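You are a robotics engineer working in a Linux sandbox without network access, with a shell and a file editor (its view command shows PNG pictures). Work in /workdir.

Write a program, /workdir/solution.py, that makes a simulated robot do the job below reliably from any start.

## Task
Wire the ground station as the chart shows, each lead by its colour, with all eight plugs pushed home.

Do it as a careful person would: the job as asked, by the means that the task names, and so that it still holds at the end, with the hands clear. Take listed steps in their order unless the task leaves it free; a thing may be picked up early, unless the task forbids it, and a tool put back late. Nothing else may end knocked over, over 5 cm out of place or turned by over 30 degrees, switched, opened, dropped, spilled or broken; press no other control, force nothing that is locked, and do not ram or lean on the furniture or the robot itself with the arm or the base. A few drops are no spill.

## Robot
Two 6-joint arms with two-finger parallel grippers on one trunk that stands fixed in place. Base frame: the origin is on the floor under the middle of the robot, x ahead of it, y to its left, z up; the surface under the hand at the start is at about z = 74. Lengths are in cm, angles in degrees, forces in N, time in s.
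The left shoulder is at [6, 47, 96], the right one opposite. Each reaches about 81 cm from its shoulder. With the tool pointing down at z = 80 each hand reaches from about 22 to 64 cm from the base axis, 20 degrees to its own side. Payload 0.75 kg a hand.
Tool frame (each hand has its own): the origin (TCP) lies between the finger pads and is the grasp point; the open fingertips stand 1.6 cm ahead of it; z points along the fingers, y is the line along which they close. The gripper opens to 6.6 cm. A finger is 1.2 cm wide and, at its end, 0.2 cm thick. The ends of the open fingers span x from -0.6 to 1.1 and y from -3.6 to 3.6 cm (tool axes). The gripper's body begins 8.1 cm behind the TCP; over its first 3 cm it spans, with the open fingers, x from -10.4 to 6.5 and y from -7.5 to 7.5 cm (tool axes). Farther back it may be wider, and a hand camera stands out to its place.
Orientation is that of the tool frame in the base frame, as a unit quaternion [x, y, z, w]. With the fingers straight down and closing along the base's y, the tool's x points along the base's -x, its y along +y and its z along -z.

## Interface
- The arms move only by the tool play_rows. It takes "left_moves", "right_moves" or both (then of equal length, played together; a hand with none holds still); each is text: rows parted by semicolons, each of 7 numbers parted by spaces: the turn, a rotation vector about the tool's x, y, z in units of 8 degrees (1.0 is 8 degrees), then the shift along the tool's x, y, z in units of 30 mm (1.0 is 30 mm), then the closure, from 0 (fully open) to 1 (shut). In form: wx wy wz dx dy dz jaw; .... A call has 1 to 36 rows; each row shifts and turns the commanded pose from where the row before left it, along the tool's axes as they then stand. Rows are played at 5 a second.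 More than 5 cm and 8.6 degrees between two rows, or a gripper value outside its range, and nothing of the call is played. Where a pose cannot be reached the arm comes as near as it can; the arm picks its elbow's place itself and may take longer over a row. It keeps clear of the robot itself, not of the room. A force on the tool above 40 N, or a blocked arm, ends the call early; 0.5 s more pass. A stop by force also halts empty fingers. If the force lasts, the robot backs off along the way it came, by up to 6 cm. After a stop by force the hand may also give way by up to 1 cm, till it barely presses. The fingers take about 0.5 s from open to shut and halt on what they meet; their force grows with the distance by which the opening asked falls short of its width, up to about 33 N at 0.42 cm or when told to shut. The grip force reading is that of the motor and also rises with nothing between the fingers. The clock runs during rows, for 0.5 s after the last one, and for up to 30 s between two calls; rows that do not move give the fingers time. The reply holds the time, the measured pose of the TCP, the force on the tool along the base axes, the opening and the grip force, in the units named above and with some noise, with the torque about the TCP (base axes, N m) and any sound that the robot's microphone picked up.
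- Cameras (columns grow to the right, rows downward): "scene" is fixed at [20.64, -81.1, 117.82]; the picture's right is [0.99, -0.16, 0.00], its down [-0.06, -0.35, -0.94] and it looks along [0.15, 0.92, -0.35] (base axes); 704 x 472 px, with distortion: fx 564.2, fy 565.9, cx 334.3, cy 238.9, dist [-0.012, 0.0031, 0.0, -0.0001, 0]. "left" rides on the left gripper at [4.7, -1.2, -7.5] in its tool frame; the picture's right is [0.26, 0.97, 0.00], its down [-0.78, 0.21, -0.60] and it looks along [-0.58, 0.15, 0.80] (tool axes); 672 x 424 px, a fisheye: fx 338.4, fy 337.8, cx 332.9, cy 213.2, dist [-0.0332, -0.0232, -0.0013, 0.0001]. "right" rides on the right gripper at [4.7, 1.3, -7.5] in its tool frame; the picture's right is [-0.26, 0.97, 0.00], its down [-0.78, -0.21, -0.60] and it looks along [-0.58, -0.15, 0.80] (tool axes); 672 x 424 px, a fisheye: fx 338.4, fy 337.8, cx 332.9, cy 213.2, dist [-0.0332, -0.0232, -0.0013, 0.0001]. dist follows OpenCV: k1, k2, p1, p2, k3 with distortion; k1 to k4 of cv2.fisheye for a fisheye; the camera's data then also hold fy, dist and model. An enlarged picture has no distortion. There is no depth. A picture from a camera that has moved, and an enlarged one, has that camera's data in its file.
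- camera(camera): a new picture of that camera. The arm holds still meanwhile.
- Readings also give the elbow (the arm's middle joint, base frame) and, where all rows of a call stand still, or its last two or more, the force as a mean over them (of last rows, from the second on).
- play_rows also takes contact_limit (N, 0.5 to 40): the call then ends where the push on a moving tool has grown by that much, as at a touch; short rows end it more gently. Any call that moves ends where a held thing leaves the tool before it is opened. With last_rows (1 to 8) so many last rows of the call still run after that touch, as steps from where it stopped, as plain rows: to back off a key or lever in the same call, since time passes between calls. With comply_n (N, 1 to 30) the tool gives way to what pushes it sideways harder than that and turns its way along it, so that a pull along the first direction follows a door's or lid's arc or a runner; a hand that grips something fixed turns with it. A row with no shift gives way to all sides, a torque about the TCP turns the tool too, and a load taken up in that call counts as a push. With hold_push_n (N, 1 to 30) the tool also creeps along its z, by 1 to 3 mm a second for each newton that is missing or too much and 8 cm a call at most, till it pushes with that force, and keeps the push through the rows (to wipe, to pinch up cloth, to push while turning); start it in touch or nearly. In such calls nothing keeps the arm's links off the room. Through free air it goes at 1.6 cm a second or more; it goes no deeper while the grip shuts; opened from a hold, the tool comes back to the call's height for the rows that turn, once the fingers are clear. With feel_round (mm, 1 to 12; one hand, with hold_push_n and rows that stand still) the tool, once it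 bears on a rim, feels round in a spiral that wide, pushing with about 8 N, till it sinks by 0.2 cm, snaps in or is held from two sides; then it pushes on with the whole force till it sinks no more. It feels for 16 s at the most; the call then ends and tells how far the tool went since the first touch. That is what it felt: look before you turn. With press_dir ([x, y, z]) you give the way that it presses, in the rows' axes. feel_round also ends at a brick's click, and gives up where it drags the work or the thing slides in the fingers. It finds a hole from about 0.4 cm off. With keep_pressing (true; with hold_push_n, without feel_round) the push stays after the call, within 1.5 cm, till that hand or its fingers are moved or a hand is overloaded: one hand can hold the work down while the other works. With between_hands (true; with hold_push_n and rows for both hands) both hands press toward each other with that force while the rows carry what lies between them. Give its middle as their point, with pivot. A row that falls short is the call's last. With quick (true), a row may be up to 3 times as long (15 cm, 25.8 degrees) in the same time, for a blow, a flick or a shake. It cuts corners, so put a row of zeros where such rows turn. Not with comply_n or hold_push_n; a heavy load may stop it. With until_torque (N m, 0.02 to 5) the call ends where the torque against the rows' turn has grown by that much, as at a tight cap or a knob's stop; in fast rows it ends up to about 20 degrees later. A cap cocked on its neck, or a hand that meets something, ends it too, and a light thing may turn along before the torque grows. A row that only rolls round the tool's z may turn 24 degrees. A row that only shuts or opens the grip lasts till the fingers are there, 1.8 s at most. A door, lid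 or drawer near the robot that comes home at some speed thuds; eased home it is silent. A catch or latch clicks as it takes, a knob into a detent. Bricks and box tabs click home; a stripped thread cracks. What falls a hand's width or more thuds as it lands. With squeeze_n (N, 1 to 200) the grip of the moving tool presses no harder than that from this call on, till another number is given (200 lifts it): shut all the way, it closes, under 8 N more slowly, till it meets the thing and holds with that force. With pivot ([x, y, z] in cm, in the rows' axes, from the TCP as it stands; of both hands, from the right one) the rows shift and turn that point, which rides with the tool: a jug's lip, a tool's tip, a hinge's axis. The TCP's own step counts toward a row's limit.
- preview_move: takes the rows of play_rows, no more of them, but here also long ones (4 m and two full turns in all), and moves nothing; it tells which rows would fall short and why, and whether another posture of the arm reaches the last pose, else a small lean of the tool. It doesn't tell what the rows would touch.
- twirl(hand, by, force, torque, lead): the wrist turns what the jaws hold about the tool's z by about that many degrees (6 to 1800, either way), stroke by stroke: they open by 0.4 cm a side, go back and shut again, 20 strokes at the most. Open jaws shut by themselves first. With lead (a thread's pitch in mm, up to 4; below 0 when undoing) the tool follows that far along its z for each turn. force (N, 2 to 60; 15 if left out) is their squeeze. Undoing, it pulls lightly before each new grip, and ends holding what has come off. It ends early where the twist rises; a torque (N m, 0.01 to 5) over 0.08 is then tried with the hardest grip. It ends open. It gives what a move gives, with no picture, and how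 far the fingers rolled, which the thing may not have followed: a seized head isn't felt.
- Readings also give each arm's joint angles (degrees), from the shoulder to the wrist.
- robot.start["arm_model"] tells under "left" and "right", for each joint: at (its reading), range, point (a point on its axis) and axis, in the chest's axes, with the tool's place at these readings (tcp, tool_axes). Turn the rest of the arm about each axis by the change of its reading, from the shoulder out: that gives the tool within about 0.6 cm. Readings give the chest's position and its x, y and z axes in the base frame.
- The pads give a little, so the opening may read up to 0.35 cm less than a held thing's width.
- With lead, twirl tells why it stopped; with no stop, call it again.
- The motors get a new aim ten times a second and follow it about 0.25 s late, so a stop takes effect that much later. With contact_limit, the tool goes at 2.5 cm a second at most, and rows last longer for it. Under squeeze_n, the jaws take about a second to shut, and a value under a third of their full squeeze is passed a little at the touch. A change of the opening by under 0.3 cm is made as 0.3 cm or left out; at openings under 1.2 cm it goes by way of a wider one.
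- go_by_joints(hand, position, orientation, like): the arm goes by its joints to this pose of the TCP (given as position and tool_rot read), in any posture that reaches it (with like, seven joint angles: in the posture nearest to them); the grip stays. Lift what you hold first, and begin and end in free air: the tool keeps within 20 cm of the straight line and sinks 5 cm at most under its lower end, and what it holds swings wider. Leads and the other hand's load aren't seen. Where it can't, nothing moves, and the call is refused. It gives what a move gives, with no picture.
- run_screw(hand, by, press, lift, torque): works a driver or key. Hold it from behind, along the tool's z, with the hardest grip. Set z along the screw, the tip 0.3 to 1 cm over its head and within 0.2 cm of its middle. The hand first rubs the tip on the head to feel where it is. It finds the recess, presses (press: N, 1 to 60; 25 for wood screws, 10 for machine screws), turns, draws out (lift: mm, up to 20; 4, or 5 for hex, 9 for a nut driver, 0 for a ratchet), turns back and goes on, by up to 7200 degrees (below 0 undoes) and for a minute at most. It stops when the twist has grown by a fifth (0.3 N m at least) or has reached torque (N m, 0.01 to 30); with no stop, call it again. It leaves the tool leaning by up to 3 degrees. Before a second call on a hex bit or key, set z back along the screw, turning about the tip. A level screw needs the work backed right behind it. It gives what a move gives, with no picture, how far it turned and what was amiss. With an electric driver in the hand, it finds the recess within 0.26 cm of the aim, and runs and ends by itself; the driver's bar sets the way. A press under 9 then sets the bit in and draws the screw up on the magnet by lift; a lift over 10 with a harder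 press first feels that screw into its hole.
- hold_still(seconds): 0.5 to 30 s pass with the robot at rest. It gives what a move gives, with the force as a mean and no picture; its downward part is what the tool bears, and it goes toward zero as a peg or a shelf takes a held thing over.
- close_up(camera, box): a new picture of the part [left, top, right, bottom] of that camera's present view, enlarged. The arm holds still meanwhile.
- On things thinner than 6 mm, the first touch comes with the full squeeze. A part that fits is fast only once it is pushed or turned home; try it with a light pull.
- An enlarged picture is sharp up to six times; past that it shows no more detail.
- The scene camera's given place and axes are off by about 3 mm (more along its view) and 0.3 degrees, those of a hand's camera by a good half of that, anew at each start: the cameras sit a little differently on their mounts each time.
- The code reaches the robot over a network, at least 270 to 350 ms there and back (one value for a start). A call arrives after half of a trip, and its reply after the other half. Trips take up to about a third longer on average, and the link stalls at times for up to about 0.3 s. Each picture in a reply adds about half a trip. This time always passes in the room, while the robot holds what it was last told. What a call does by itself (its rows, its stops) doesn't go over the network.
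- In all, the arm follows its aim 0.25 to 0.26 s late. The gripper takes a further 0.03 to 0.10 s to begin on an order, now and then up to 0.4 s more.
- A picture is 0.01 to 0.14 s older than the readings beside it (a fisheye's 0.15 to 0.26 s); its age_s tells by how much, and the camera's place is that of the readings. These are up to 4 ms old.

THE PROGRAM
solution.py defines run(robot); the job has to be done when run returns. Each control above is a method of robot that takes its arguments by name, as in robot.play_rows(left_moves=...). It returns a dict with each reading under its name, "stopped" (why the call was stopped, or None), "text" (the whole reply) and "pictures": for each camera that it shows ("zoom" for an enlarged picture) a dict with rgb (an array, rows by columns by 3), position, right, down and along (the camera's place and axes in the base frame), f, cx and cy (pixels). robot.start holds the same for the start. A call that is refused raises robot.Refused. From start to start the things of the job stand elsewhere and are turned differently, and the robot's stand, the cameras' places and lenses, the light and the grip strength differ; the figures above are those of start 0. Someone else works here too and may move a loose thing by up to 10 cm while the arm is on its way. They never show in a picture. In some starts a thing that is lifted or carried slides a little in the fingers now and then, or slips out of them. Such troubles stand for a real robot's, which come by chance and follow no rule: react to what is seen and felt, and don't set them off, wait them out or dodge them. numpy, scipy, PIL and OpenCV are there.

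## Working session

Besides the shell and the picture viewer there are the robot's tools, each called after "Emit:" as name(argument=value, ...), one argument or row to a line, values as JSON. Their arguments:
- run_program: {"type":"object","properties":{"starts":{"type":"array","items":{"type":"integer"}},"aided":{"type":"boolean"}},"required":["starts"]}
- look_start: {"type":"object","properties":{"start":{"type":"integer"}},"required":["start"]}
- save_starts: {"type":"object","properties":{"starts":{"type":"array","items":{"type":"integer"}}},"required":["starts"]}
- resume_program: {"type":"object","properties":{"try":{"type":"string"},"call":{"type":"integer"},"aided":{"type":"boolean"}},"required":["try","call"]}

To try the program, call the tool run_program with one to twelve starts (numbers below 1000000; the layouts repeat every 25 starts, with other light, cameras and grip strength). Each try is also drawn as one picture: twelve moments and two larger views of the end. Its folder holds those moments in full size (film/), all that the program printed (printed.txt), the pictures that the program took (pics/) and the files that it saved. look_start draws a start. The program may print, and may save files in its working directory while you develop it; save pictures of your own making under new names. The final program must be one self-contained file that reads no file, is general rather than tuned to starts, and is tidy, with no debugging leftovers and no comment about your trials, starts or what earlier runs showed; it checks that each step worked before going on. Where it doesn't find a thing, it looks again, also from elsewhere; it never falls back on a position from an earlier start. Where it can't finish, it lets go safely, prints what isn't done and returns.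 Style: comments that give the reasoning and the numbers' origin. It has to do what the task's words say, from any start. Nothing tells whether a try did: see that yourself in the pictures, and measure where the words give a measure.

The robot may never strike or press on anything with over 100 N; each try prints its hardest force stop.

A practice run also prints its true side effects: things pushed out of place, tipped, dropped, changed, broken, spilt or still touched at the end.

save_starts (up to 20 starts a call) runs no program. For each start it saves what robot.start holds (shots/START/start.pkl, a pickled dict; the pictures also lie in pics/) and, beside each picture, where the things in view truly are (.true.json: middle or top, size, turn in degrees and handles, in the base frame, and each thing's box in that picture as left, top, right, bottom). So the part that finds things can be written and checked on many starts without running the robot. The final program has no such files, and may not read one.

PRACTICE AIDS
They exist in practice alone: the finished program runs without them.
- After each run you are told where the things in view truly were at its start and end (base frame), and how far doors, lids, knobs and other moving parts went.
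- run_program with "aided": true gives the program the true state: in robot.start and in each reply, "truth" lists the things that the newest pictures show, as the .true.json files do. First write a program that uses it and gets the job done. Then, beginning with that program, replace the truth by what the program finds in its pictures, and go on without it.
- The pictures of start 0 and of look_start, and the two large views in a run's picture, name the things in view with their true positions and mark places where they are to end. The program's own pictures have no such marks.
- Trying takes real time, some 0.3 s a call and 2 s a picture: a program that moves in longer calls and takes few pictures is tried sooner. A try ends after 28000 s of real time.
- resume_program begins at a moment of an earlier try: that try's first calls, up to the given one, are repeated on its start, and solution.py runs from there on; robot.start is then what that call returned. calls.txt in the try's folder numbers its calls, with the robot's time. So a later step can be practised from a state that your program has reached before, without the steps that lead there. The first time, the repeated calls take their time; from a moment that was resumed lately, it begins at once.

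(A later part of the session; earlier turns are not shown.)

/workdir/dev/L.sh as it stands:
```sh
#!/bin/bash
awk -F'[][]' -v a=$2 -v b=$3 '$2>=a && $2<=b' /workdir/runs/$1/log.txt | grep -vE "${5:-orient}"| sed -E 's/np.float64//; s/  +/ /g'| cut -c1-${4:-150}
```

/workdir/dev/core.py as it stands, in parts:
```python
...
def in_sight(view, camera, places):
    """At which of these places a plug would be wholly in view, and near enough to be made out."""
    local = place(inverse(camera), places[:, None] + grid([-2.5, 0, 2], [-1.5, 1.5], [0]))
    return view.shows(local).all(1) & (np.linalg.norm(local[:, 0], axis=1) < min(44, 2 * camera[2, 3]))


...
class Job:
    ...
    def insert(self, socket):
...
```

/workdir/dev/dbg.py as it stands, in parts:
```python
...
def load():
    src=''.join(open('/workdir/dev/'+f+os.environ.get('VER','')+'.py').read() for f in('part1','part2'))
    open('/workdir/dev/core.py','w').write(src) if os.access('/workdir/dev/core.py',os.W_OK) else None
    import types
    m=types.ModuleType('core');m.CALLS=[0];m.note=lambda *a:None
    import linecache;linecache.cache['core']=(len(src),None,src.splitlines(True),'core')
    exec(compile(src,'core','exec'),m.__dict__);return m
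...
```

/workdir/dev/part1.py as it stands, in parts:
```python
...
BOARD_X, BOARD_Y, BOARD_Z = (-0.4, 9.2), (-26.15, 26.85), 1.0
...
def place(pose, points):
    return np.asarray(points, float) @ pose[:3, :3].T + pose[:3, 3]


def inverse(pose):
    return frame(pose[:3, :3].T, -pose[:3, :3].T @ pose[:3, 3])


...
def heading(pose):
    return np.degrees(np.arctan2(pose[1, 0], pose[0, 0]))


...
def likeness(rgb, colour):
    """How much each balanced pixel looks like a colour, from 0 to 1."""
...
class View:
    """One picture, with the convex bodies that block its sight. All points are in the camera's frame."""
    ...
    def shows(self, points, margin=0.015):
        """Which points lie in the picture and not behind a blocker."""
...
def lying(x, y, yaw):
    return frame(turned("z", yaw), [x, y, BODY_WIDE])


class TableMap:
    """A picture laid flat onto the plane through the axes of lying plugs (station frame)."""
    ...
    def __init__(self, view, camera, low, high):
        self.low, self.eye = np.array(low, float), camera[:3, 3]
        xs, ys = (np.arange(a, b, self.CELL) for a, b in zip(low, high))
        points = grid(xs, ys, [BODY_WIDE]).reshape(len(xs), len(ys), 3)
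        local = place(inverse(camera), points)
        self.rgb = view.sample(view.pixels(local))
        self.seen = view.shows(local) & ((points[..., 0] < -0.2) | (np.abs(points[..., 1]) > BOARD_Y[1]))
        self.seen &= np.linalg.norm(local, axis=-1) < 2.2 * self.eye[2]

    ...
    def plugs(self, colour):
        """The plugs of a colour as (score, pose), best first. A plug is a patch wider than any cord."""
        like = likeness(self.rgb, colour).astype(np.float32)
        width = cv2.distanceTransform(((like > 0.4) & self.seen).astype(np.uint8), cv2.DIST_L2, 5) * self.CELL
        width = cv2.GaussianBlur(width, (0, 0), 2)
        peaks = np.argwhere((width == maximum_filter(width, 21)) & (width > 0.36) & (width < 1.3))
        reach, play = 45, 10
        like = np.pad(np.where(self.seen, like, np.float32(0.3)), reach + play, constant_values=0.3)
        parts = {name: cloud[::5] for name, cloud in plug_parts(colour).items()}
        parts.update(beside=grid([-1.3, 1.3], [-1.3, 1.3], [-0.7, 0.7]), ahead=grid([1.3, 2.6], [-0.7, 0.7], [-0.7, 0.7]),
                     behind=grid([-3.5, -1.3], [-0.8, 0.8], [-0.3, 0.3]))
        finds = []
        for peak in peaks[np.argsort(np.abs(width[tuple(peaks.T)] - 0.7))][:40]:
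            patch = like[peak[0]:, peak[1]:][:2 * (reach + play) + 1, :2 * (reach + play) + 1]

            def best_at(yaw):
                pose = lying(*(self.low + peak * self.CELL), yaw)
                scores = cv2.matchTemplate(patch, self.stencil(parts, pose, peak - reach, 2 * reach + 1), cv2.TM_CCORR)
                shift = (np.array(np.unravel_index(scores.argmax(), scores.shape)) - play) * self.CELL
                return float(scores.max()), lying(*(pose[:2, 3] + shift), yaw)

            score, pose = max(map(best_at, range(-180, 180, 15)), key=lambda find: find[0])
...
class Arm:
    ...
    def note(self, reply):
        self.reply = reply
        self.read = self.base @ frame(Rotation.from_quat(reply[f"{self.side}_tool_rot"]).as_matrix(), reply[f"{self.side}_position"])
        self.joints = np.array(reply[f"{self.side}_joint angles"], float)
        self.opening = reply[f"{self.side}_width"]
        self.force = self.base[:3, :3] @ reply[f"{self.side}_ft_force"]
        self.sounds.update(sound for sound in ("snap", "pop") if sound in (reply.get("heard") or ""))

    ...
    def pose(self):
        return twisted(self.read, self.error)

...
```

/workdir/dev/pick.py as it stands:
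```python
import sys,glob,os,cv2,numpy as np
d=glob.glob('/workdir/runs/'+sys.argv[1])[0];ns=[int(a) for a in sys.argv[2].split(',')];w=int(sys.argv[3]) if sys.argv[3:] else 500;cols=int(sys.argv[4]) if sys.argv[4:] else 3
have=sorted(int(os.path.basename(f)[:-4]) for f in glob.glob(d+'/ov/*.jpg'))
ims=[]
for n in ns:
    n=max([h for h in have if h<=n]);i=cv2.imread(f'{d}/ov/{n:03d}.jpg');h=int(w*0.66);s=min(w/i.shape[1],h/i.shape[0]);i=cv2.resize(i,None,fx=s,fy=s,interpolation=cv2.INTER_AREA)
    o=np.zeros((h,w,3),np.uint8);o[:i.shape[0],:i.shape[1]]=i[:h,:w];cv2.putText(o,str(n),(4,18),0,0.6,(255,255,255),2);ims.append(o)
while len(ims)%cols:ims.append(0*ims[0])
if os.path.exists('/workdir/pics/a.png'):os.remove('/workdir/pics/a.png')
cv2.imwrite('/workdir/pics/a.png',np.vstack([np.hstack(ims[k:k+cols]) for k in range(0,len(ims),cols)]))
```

View /workdir/pics/a.png

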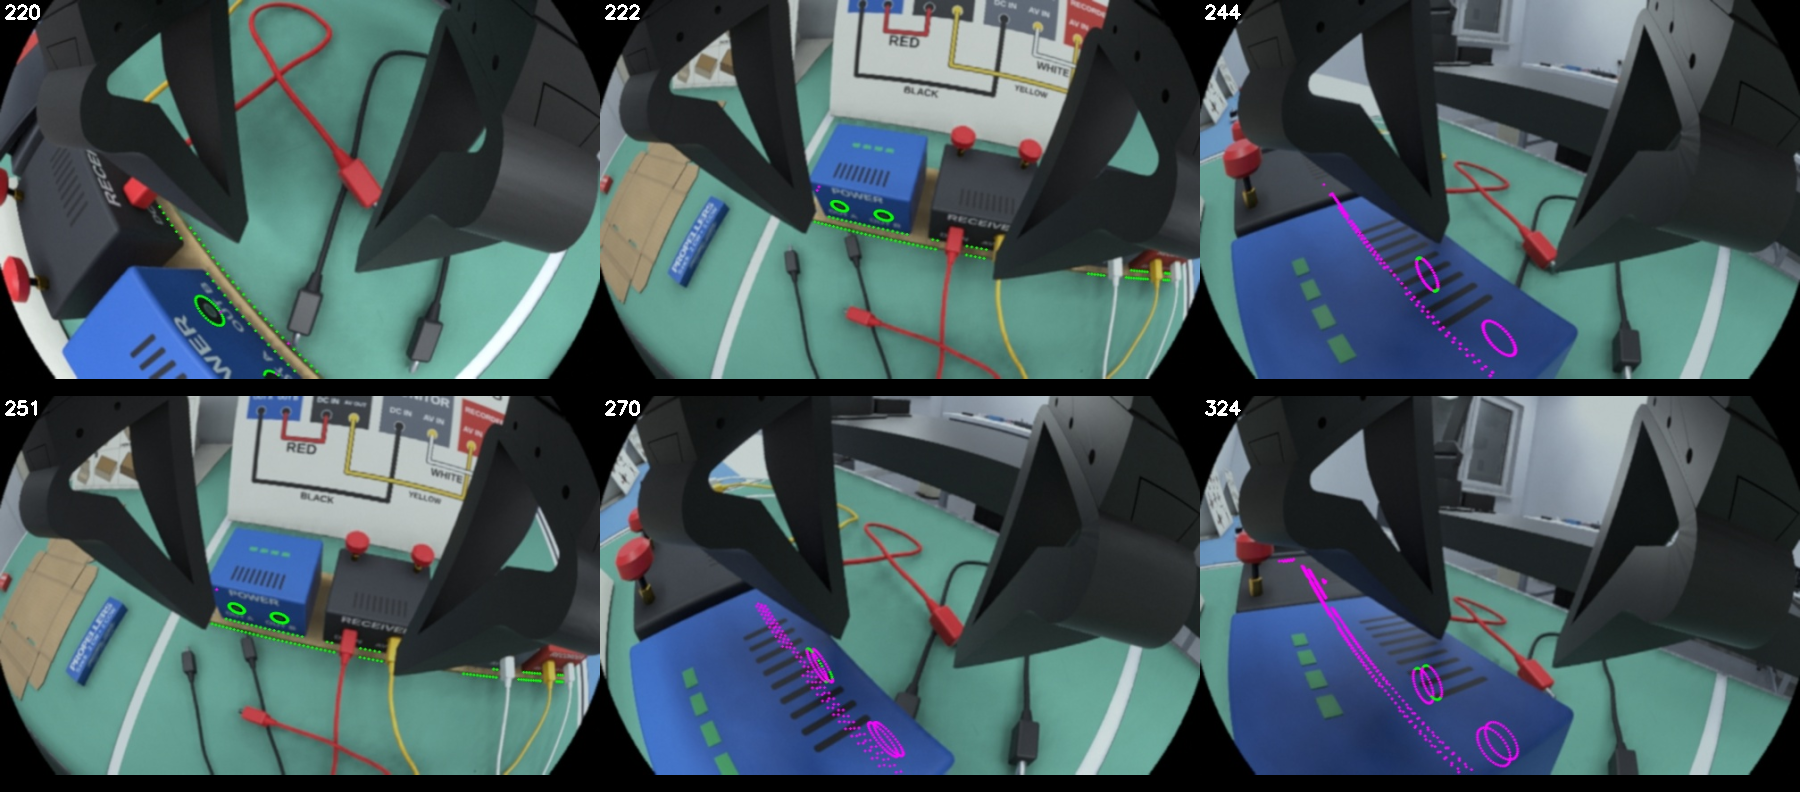

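```bash
cd /workdir; cat > dev/t_map.py <<'EOF'
import sys,pickle,os;sys.path.insert(0,'/workdir/dev')
import dbg,numpy as np,cv2
m=dbg.load()
def view_of(r):
    p=dict(r['pic']);p['rgb']=cv2.imdecode(p['rgb'],1);return m.View(p,r['blockers'])
colour=sys.argv[1];x,y=map(float,sys.argv[2].split(','));ims=[]
for a in sys.argv[3:]:
    run,ns=a.split(':')
    for n in map(int,ns.split(',')):
        r=pickle.load(open(f'/workdir/runs/{run}/raw/{n:03d}.pkl','rb'));v=view_of(r)
        F=[f for f in r['fits'] if f['caller']=='fit_station'];best=max(F,key=lambda x:sum(c[0] for c in x['shares'].values()))
        cam=m.inverse(best['pose']);t=m.TableMap(v,cam,m.MAP_LOW,m.MAP_HIGH)
        P=t.plugs(colour);print(n,[(round(s,2),*np.round(p[:2,3],1).tolist(),round(m.heading(p))) for s,p in P[:4]])
        i,j=((np.array([x,y])-m.MAP_LOW)/0.1).astype(int);sl=np.s_[max(0,i-70):i+50,j-60:j+60]
        a=np.clip(t.rgb[...,::-1],0,255)*np.where(t.seen,1,0.6)[...,None];b=np.repeat(255*m.likeness(t.rgb,colour)[...,None],3,2);b[~t.seen]=(90,0,0)
        im=np.vstack([a[sl][::-1,::-1],b[sl][::-1,::-1]]).astype(np.uint8);im=cv2.resize(im,(300,600));cv2.putText(im,str(n),(4,18),0,0.6,(255,255,255),2);ims.append(im)
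if os.path.exists('/workdir/pics/a.png'):os.remove('/workdir/pics/a.png')
cv2.imwrite('/workdir/pics/a.png',np.hstack(ims))
EOF
sed -n '/^def lying/,/^class TableMap/p' dev/part1.py; dev/L.sh 022_start58 0 15 210 'orient|order|relay'|cut -c1-220; python dev/t_map.py black -4,21 022_start58:4,218,220,222,251
```

```text
def lying(x, y, yaw):
    return frame(turned("z", yaw), [x, y, BODY_WIDE])


class TableMap:
[0] station [45.07 -4.91 74.03] -0.3 (np.int64(218), (0.7785714285714286)) (np.int64(174), np.float64(0.8787878787878788))
[3] loose white(-8,-25,-3:0.98) white(-8,-18,-3:0.99) yellow(-5,-8,21:0.87) yellow(-8,-1,21:0.78) red(-4,3,21:0.99) red(-7,10,24:0.98) black(-3,20,-147:0.68) black(-6,26,33:0.90)
[5] loose white(-9,-25,-6:0.84) white(-8,-18,-3:0.69) yellow(-5,-8,21:0.69) yellow(-8,-1,21:0.93) red(-4,3,21:1.13) red(-7,10,21:1.15) black(-3,20,-147:0.68) black(-6,26,33:0.69)
[7] loose white(-8,-18,-3:1.20) yellow(-5,-8,21:0.86) red(-4,3,24:1.17) red(-7,10,24:1.15) black(-3,20,-147:0.70) black(-6,26,33:0.69)
[10] loose white(-8,-18,-3:0.69) yellow(-5,-8,21:0.69) red(-4,3,24:0.69) red(-7,10,24:0.69) black(-3,20,-153:0.79) black(-6,26,30:1.03) white(-26,31,174:0.67)
[13] loose white(-8,-25,-3:0.99) white(-8,-18,-3:1.20) yellow(-5,-8,21:0.69) red(-4,3,24:0.69) red(-7,10,24:0.69) black(-3,20,-153:0.69) black(-6,26,30:0.69)
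[15] loose white(-8,-25,-6:1.16) white(-8,-18,-6:1.17) yellow(-5,-8,21:0.69) yellow(-8,-1,21:0.81) red(-4,3,21:1.15) red(-7,10,24:1.16) black(-3,20,-153:0.69) black(-6,26,33:1.12)
[15] ===== white [ -7.8 -17.9] right 15 [-13. -21.]Traceback (most recent call last):
  File "/workdir/dev/t_map.py", line 10, in <module>
    r=pickle.load(open(f'/workdir/runs/{run}/raw/{n:03d}.pkl','rb'));v=view_of(r)
                  ~~~~^^^^^^^^^^^^^^^^^^^^^^^^^^^^^^^^^^^^^^^^^^^^^
FileNotFoundError: [Errno 2] No such file or directory: '/workdir/runs/022_start58/raw/004.pkl'
```

View /workdir/pics/a.png

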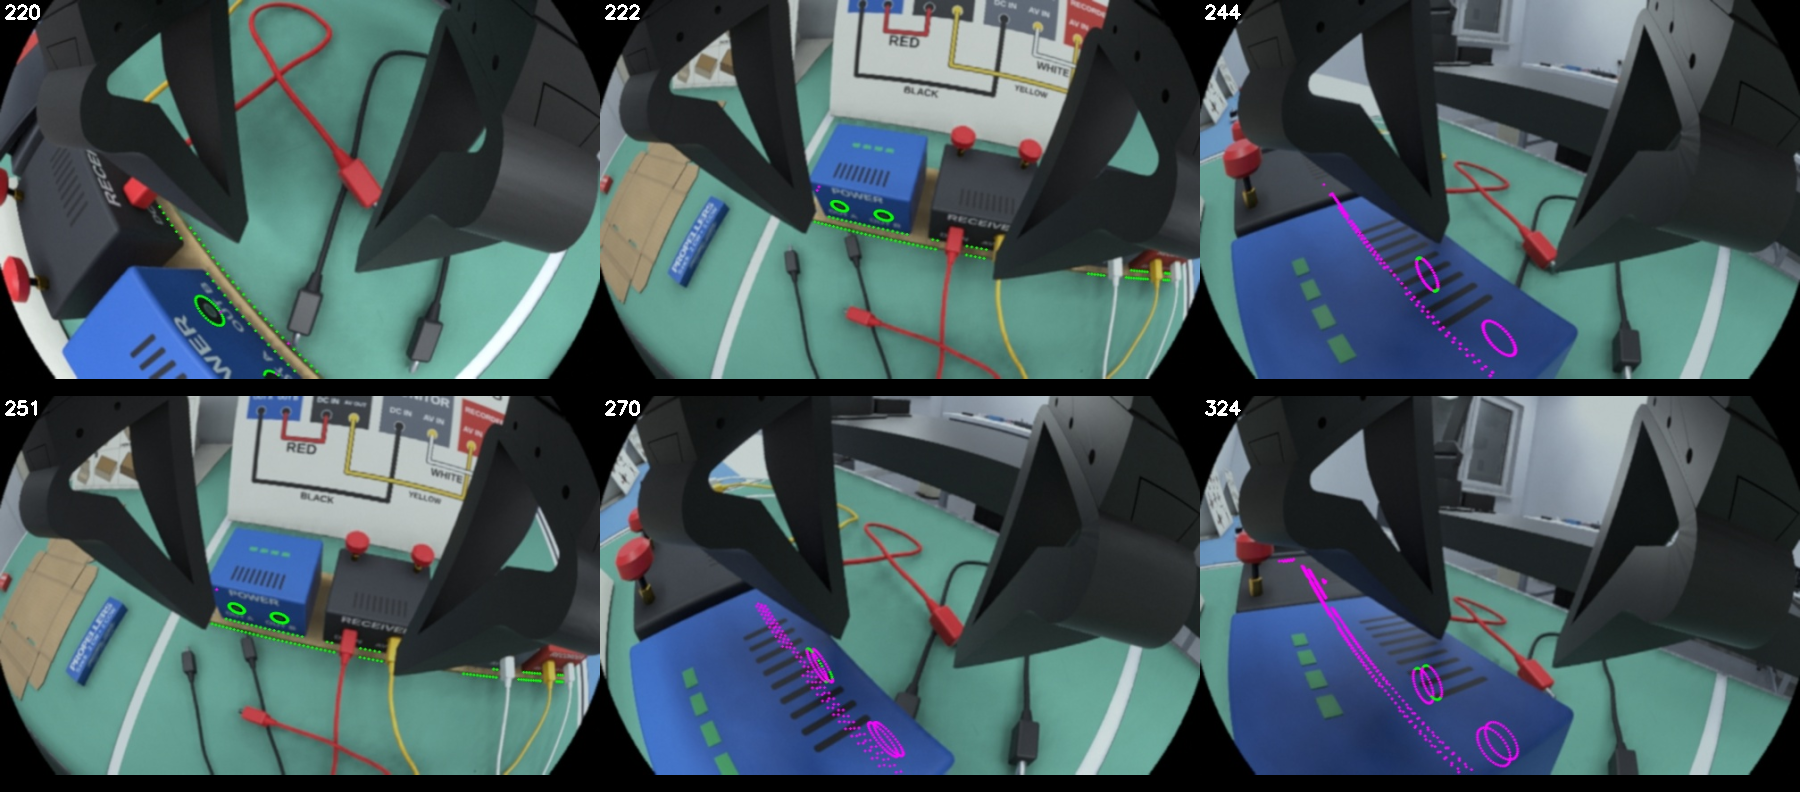

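```bash
cd /workdir; python dev/t_map.py black -4,21 022_start58:3,10,218,220,222,251
```

```text
3 [(0.9, -6.4, 26.1, 33), (0.67, -2.9, 19.8, -150)]
10 [(0.83, -6.4, 26.2, 30), (0.58, -2.7, 19.9, -153)]
218 [(0.59, -7.3, 25.4, -129)]
220 [(0.7, -6.6, 26.0, 33)]
222 [(0.87, -6.4, 26.1, 33), (0.72, -3.0, 19.7, -150)]
251 [(0.88, -6.4, 26.2, 33), (0.68, -2.9, 19.8, -150)]
```

View /workdir/pics/a.png

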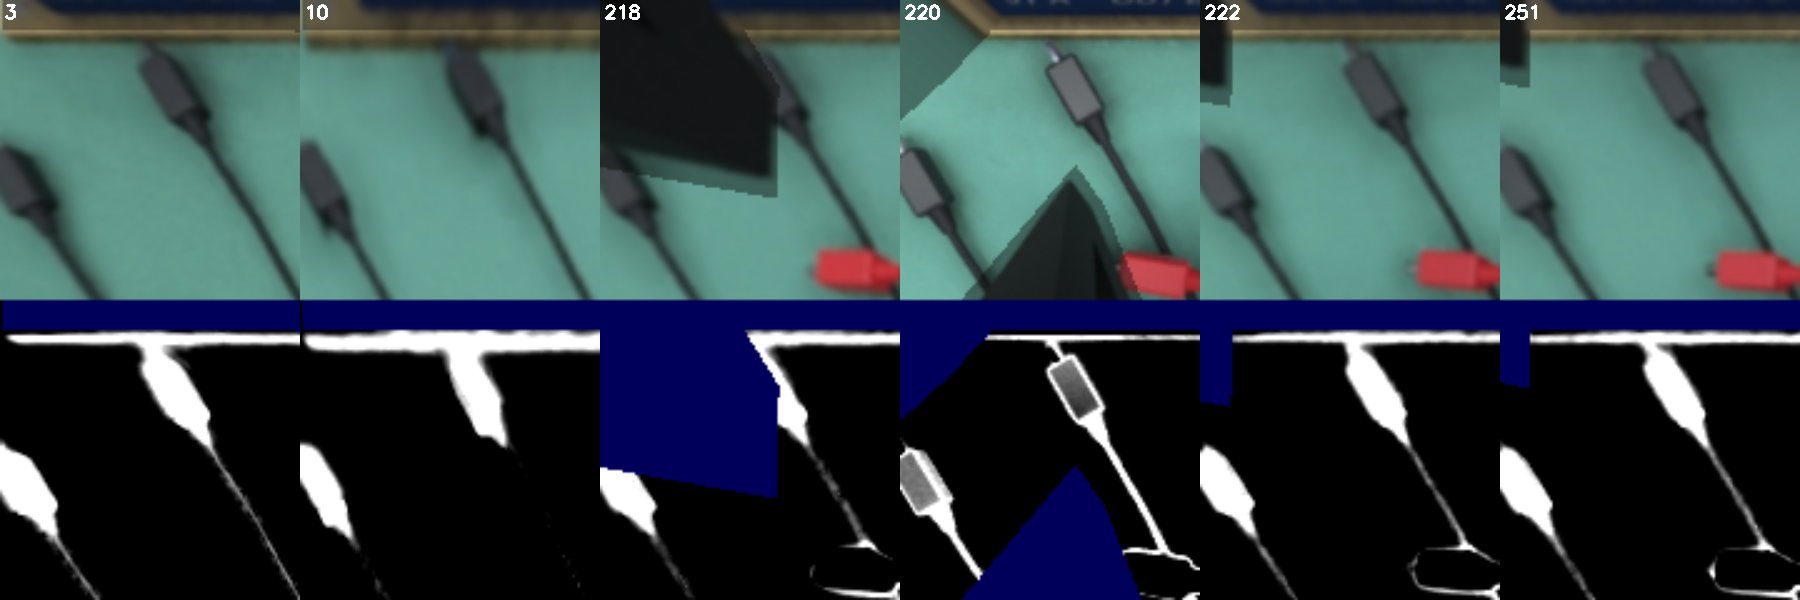

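```bash
cd /workdir; cat > dev/t_det.py <<'EOF'
"""detector on the first looks of recorded runs, against the layout's truth"""
import sys,pickle,os,glob,re;sys.path.insert(0,'/workdir/dev')
import dbg,numpy as np,cv2
from multiprocessing import Pool
m=dbg.load()
lay={}
for l in open('/tmp/lay.txt'):
    lay[int(l.split()[0])]=[(c,float(x),float(y),float(h)) for c,x,y,h in re.findall(r'(\w)\((-?\d+),(-?\d+),(-?\d+)\)',l)]
def one(d):
    cv2.setNumThreads(1);out=[];n0=int(d.split('start')[-1])
    for l in open(d+'/log.txt'):
        if '=====' in l:break
        if '] loose' not in l:continue
        n=int(l[1:l.index(']')]);r=pickle.load(open(f'{d}/raw/{n:03d}.pkl','rb'));p=dict(r['pic']);p['rgb']=cv2.imdecode(p['rgb'],1);v=m.View(p,r['blockers'])
        F=[f for f in r['fits'] if f['caller']=='fit_station'];best=max(F,key=lambda x:sum(c[0] for c in x['shares'].values()))
        cam=m.inverse(best['pose']);t=m.TableMap(v,cam,m.MAP_LOW,m.MAP_HIGH)
        for c in sys.argv[1].split(','):
            P=t.plugs(c);T=[q for q in lay[n0%25] if q[0]==c[0]];used=set()
            for _,x,y,h in T:
                near=[k for k,(s,p) in enumerate(P) if np.hypot(p[0,3]-x,p[1,3]-y)<2.3];used|=set(near)
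                if m.in_sight(v,cam,np.array([[x,y,0.7]]))[0]:
                    if not near:out.append(('miss',c,n0,n,0))
                    else:
                        s,p=P[near[0]];e=abs((m.heading(p)-h+180)%360-180);out.append(('ok' if e<30 else 'rev',c,n0,n,round(s,2)))
                elif near:
                    s,p=P[near[0]];e=abs((m.heading(p)-h+180)%360-180)
                    if e>30 and s>0.45:out.append(('partrev',c,n0,n,round(s,2)))
            out+=[('false',c,n0,n,round(s,2),round(p[0,3]),round(p[1,3])) for k,(s,p) in enumerate(P) if k not in used and s>0.55]
    return out
R=sum(Pool(2).map(one,sorted(glob.glob('/workdir/runs/02[02-9]_start*')+glob.glob('/workdir/runs/018_start*'))),[])
for c in sys.argv[1].split(','):
    ok=np.array([r[4] for r in R if r[:2]==('ok',c)]);print(c,'ok',len(ok),np.percentile(ok,[0,2,10,50]).round(2))
    for k in('miss','rev','partrev','false'):print('  ',k,[r[2:] for r in R if r[:2]==(k,c)])
EOF
time python dev/t_det.py black,white
```

```text
black ok 88 [0.63 0.67 0.79 0.88]
   miss []
   rev [(29, 3, 0.69), (33, 3, 0.7), (58, 3, 0.67), (58, 7, 0.69), (58, 10, 0.58)]
   partrev [(3, 7, 0.52), (63, 15, 0.47)]
   false [(3, 7, 0.58, -24, -31), (26, 9, 0.59, -19, -31), (45, 7, 0.57, -18, -31), (45, 7, 0.56, -19, -31)]
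white ok 93 [0.88 0.96 0.97 0.99]
   miss [(29, 3, 0), (31, 5, 0), (35, 3, 0), (35, 7, 0), (40, 3, 0), (40, 3, 0), (26, 5, 0), (26, 5, 0), (45, 3, 0), (45, 3, 0), (58, 7, 0), (63, 7, 0), (70, 7, 0), (71, 7, 0)]
   rev []
   partrev []
   false [(3, 5, 0.58, -10, 30), (31, 8, 0.6, 2, 31), (35, 10, 0.59, 2, 31), (35, 10, 0.59, -21, 31), (25, 3, 0.57, -2, 31), (46, 10, 0.59, -16, 31), (50, 3, 0.57, -2, 30), (50, 3, 0.57, -9, 30), (61, 3, 0.63, -4, -14), (63, 10, 0.59, 2, 31), (63, 10, 0.55, -14, 31), (71, 10, 0.58, 2, 31)]
real	0m46.750s
user	1m18.952s
sys	0m0.612s
```

```bash
cd /workdir; python - <<'EOF'
def sub(p,a,b):
    assert p.count(a)==1,(p.count(a),a);return p.replace(a,b)
p=open('dev/part1.py').read()
p=sub(p,'''        self.seen = view.shows(local) & ((points[..., 0] < -0.2) | (np.abs(points[..., 1]) > BOARD_Y[1]))
''','''        # The board's shaded front would pass for a black cord.
        self.seen = view.shows(local) & ~on_board(points, 0.6)
''')
p=sub(p,'''class TableMap:''','''def on_board(points, margin):
    return (points[..., 0] > BOARD_X[0] - margin) & (np.abs(points[..., 1]) < BOARD_Y[1])


class TableMap:''')
p=sub(p,'''                return float(scores.max()), lying(*(pose[:2, 3] + shift), yaw)
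''','''                pose = lying(*(pose[:2, 3] + shift), yaw)
                # The stiff cord needs room behind the boot.
                return 0.0 if on_board(place(pose, [-3.5, 0, 0]), 0.3) else float(scores.max()), pose
''')
open('dev/part1.py','w').write(p)
EOF
python dev/t_det.py black,white,yellow,red; python dev/t_map.py white -8,-23 020_start45:3 022_start70:7 022_start58:7 018_start40:3 020_start26:5 022_start71:7
```

```text
black ok 93 [0.67 0.72 0.78 0.88]
   miss []
   rev []
   partrev [(3, 7, 0.52), (63, 15, 0.47)]
   false [(3, 7, 0.58, -24, -31), (26, 9, 0.59, -19, -31), (45, 7, 0.57, -18, -31), (45, 7, 0.56, -19, -31)]
white ok 93 [0.88 0.95 0.97 0.99]
   miss [(29, 3, 0), (31, 5, 0), (35, 3, 0), (35, 7, 0), (40, 3, 0), (40, 3, 0), (26, 5, 0), (26, 5, 0), (45, 3, 0), (45, 3, 0), (58, 7, 0), (63, 7, 0), (70, 7, 0), (71, 7, 0)]
   rev []
   partrev []
   false [(3, 5, 0.58, -10, 30), (31, 8, 0.6, 2, 31), (35, 10, 0.59, 2, 31), (35, 10, 0.59, -21, 31), (25, 3, 0.57, -2, 31), (46, 10, 0.59, -16, 31), (50, 3, 0.57, -2, 30), (50, 3, 0.57, -9, 30), (61, 3, 0.63, -4, -14), (63, 10, 0.59, 2, 31), (63, 10, 0.55, -14, 31), (71, 10, 0.58, 2, 31)]
yellow ok 117 [0.66 0.67 0.73 0.82]
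   miss [(43, 7, 0), (58, 7, 0)]
   rev []
   partrev []
   false []
red ok 138 [0.79 0.82 0.87 0.95]
   miss []
   rev [(39, 3, 0.99), (39, 5, 0.95), (64, 3, 0.99), (64, 5, 0.92)]
   partrev [(63, 13, 0.46)]
   false []
3 [(0.48, 2.1, 30.6, -12), (0.43, -6.8, 30.3, -174)]
7 [(1.0, -8.2, -17.6, 33)]
7 [(1.0, -7.8, -18.0, -3)]
3 [(0.47, -9.4, 30.4, -177), (0.44, 2.0, 30.6, -12)]
5 [(0.49, -11.7, 28.1, -174), (0.47, -10.0, 28.2, 0)]
7 [(1.0, -6.4, -14.1, 15)]
```

View /workdir/pics/a.png

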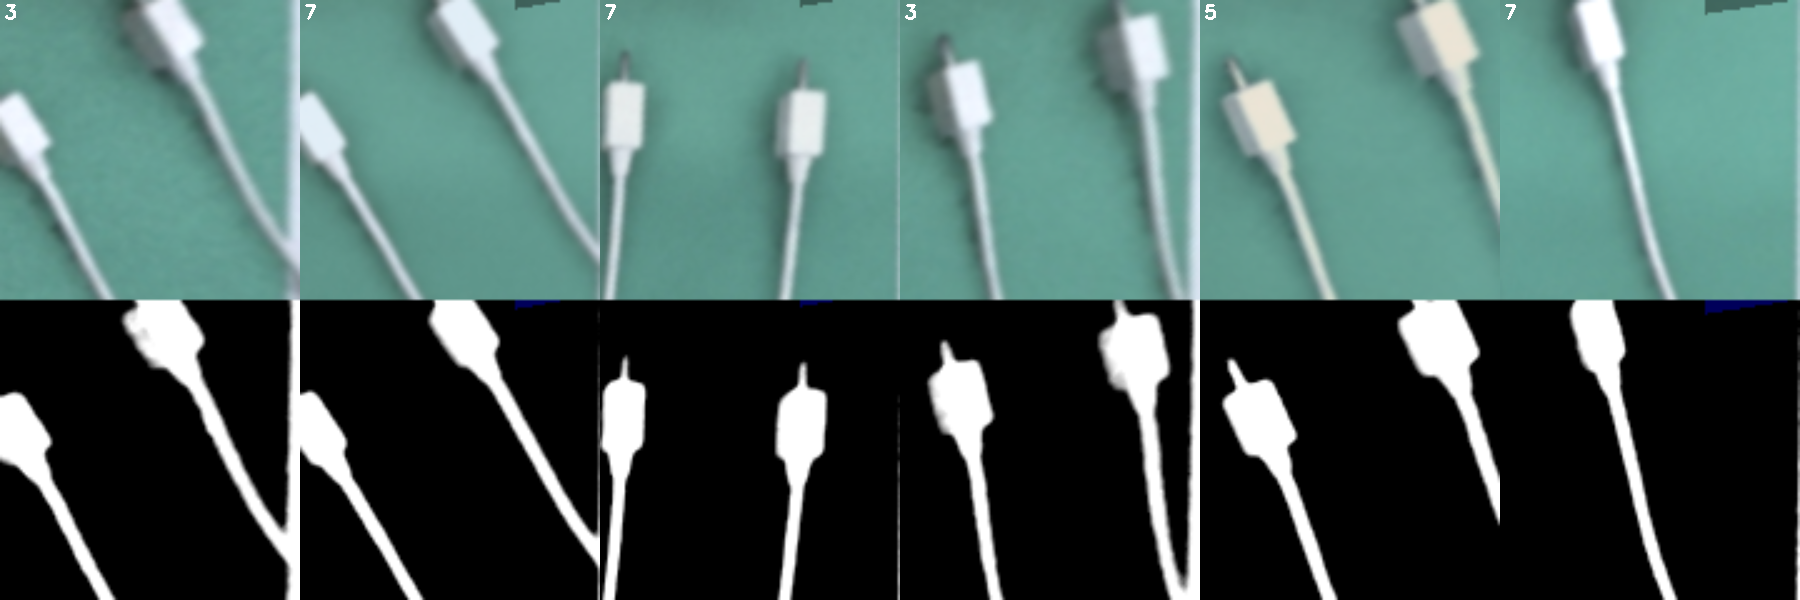

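```bash
cd /workdir; python - <<'EOF'
def sub(p,a,b):
    assert p.count(a)==1,(p.count(a),a);return p.replace(a,b)
p=open('dev/part1.py').read()
p=sub(p,'''        for peak in peaks[np.argsort(np.abs(width[tuple(peaks.T)] - 0.7))][:40]:
''','''        note("peaks", colour, len(peaks))
        for peak in peaks:
''')
p=sub(p,'''        peaks = np.argwhere((width == maximum_filter(width, 21)) & (width > 0.36) & (width < 1.3))
''','''        # A faint slope leaves one peak on each level ridge.
        width = width + np.linspace(0, 0.01, width.size).reshape(width.shape)
        peaks = np.argwhere((width == maximum_filter(width, 21)) & (width > 0.36) & (width < 1.3))
''')
open('dev/part1.py','w').write(p)
EOF
sed -i 's/^m=dbg.load()$/m=dbg.load();m.note=lambda *a:open("\/tmp\/peaks.txt","a").write(f"{a[1]} {a[2]}\\n")/' dev/t_det.py; rm -f /tmp/peaks.txt; time python dev/t_det.py black,white,yellow | cut -c1-400; sort -k2 -n /tmp/peaks.txt | tail -3; grep white /tmp/peaks.txt | sort -k2 -n | awk '{a[NR]=$2}END{print a[int(NR/2)]}'
```

```text
black ok 93 [0.67 0.72 0.78 0.88]
   miss []
   rev []
   partrev [(3, 7, 0.52), (63, 15, 0.47)]
   false [(3, 7, 0.58, -24, -31), (26, 9, 0.59, -19, -31), (45, 7, 0.57, -18, -31), (45, 7, 0.56, -19, -31)]
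white ok 107 [0.88 0.94 0.97 0.99]
   miss []
   rev []
   partrev []
   false [(3, 5, 0.58, -10, 30), (31, 8, 0.6, 2, 31), (35, 10, 0.59, 2, 31), (35, 10, 0.59, -21, 31), (25, 3, 0.57, -2, 31), (25, 3, 0.55, -8, 30), (46, 10, 0.59, -16, 31), (46, 10, 0.59, 2, 31), (49, 10, 0.59, 2, 31), (50, 3, 0.57, -2, 30), (50, 3, 0.57, -9, 30), (61, 3, 0.63, -4, -14), (63, 10, 0.59, 2, 31), (63, 10, 0.56, -9, 31), (63, 10, 0.55, -14, 31), (70, 10, 0.58, 2, 31), (71, 10, 0.58, 2
yellow ok 117 [0.66 0.67 0.73 0.82]
   miss [(43, 7, 0), (58, 7, 0)]
   rev []
   partrev []
   false []
white 19
white 20
white 21
13
real	0m27.856s
user	0m47.155s
sys	0m0.742s
```

```bash
cd /workdir; dev/L.sh 022_start71 45 160 200 'orient|plug \[|mouth|creep|push|down|width|TEXT|AGAIN|station|gap|order' | sed -E 's/white\([^)]*\) //g; s/black\([^)]*\) ?//g' | uniq -f1 | head -30;  python dev/pick.py 022_start71 13,61,93,125,127,157 600 3
```

```text
[45] loose yellow(-9,-7,-27:1.05) yellow(-7,0,-27:1.07) red(-10,8,12:1.02) red(-8,14,0:1.14) 
[45] relay 20.1
[45] ===== yellow [-9.5 -6.6] right 25 [-13. -1.5]
[47] loose yellow(-10,-7,-30:1.17) yellow(-7,0,-24:1.04) red(-10,8,12:0.69) red(-8,14,0:0.69) 
[59] loose yellow(-13,-1,0:0.82) yellow(-7,0,-27:0.91) red(-10,8,9:1.17) red(-8,14,0:1.10) 
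[59] ===== white [ -6.7 -14. ] right 15 MONITOR AV IN
[61] loose yellow(-13,-2,3:0.84) yellow(-7,0,-24:1.06) red(-10,8,9:0.69) red(-8,14,0:0.69) 
[91] ===== yellow [-12.7 -1.7] right 25 RECORDER AV IN
[93] loose yellow(-13,-1,0:1.18) yellow(-7,-0,-171:0.78) red(-10,8,12:0.93) red(-8,13,0:0.89) 
[125] loose yellow(-7,0,-21:0.92) red(-10,3,15:0.99) red(-8,14,0:1.11) 
[125] ===== red [-9.7 3. ] right 25 RECEIVER DC IN
[127] loose yellow(-7,1,-21:1.09) red(-10,3,15:1.20) red(-8,13,0:0.93) 
[157] loose yellow(-5,13,42:0.76) red(-8,13,3:0.94) 
[157] relay 82.8
[157] ===== yellow [-5.1 12.6] right 35 RECEIVER AV OUT
[159] loose yellow(-5,13,51:1.07) red(-8,13,3:1.20) 
[159] FAILED a seated plug leaves the fingers no room
[159] ===== red RECEIVER DC IN right 25 [-15. 9.]
```

View /workdir/pics/a.png

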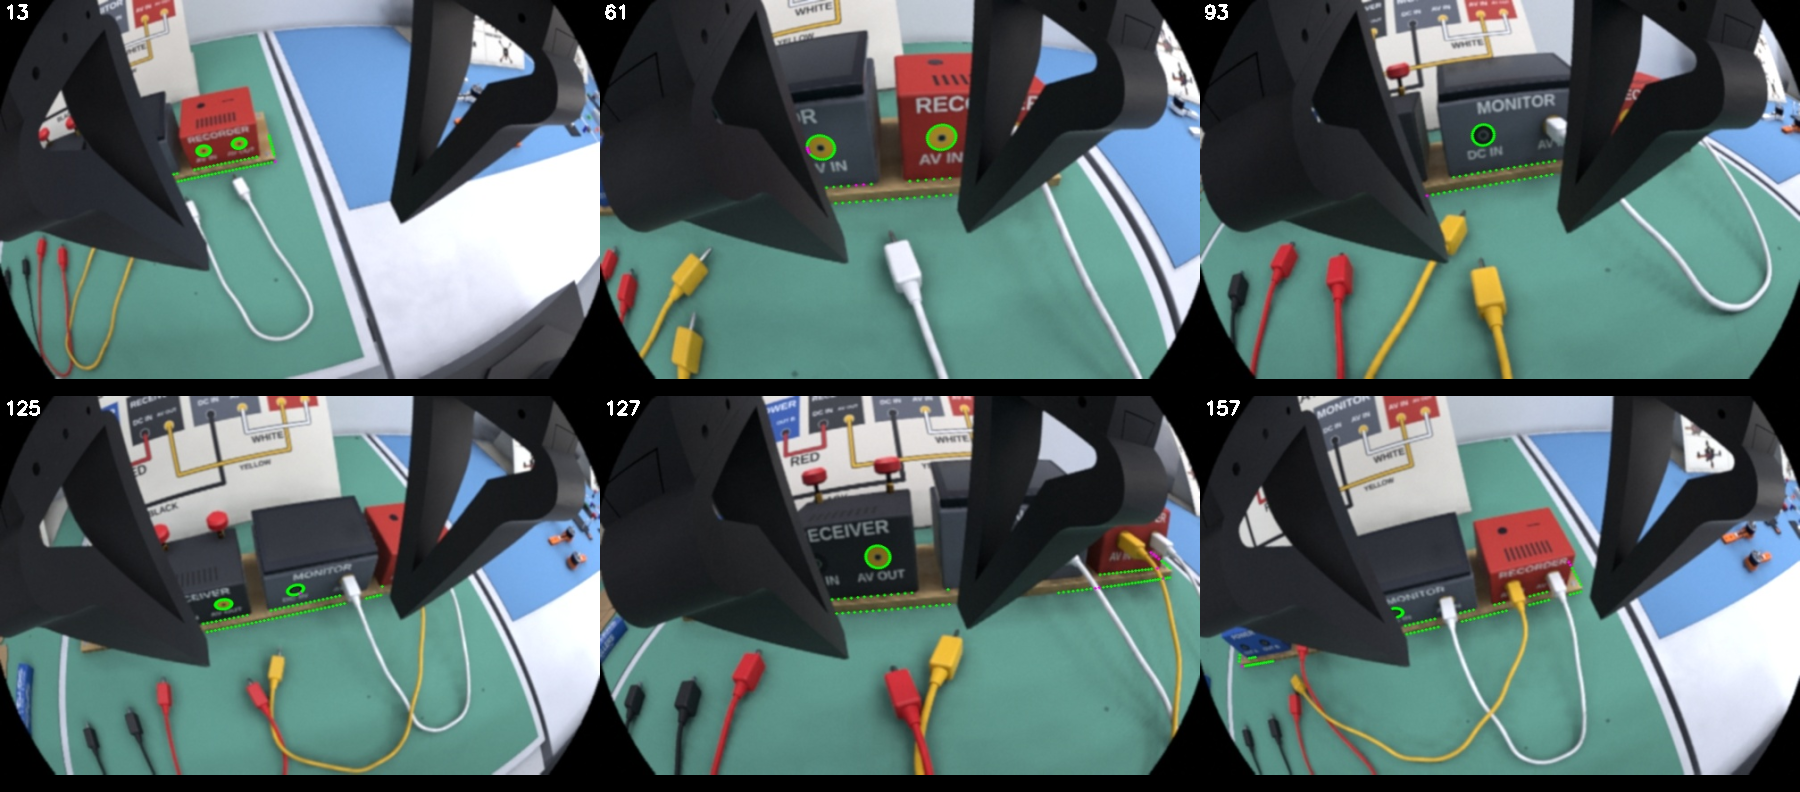

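```bash
cd /workdir; ls; ls dev; wc -l dev/part1.py dev/part2.py; cat dev/build.py; cat dev/wrapper.py
```

```text
dev
pics
runs
shots
solution.py
start0
L.sh
__pycache__
build.py
carve.py
carve2.py
col.py
core.py
dbg.py
fake.py
final.py
fing.pkl
kin.py
lg.sh
lib0.py
mock.py
ov.py
part1.py
part1_v2.py
part1_v3.py
part1_v4.py
part1_v5.py
part1_v6.py
part1_v7.py
part2.py
part2_v1.py
part2_v2.py
part2_v3.py
part2_v4.py
part2_v5.py
part2_v6.py
part2_v7.py
pick.py
plugposes.pkl
re_cords.py
re_roll.py
re_tau.py
sfm.py
sfm2.py
sfm3.py
stations.pkl
story.sh
t_ba.py
t_bad.py
t_bad2.py
t_blk.py
t_blk2.py
t_cal.py
t_cord.py
t_cover.py
t_det.py
t_find.py
t_fing.py
t_follow.py
t_hand.py
t_info.py
t_joint.py
t_joint2.py
t_k.py
t_kal.py
t_lay.py
t_map.py
t_miss.py
t_over.py
t_plan.py
t_plug.py
t_plug2.py
t_rim.py
t_scene.py
t_show.py
t_snag.py
t_st2.py
t_st3.py
t_station.py
t_txt.py
tl.py
tools.py
tp.py
view.py
vis.py
wire.py
wrapper.py
  713 dev/part1.py
  774 dev/part2.py
 1487 total
"""Concatenate part1+part2, strip the development lines; writes dev/final.py"""
import re,ast,sys,os
src=''.join(open('/workdir/dev/'+f+os.environ.get('VER','')+'.py').read() for f in('part1','part2'))
out=[]
for l in src.splitlines():
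    s=l.strip()
    if s.startswith(('note(','SHOW(','fit_outline.last')) or s.endswith('#DEV'):
        if out[-1].strip()=='except Failed as reason:':
            pass
        continue
    out.append(l)
txt='\n'.join(out)+'\n'
# unused exception names
lines=txt.splitlines()
for i,l in enumerate(lines):
    if l.strip()=='except Failed as reason:':
        ind=len(l)-len(l.lstrip());body=[]
        for k in lines[i+1:]:
            if k.strip() and len(k)-len(k.lstrip())<=ind:break
            body.append(k)
        if not any('reason' in b for b in body):lines[i]=l.replace(' as reason','')
        if not any(b.strip() for b in body):lines[i]+='\n'+' '*(ind+4)+'continue'
txt='\n'.join(lines)+'\n'
ast.parse(txt)
open('/workdir/dev/final.py','w').write(txt)
print(len(txt.splitlines()),'lines; longest',max(map(len,txt.splitlines())))
import sys; sys.path.insert(0,'/workdir/dev')
import dbg
def run(robot): dbg.run(robot)
```

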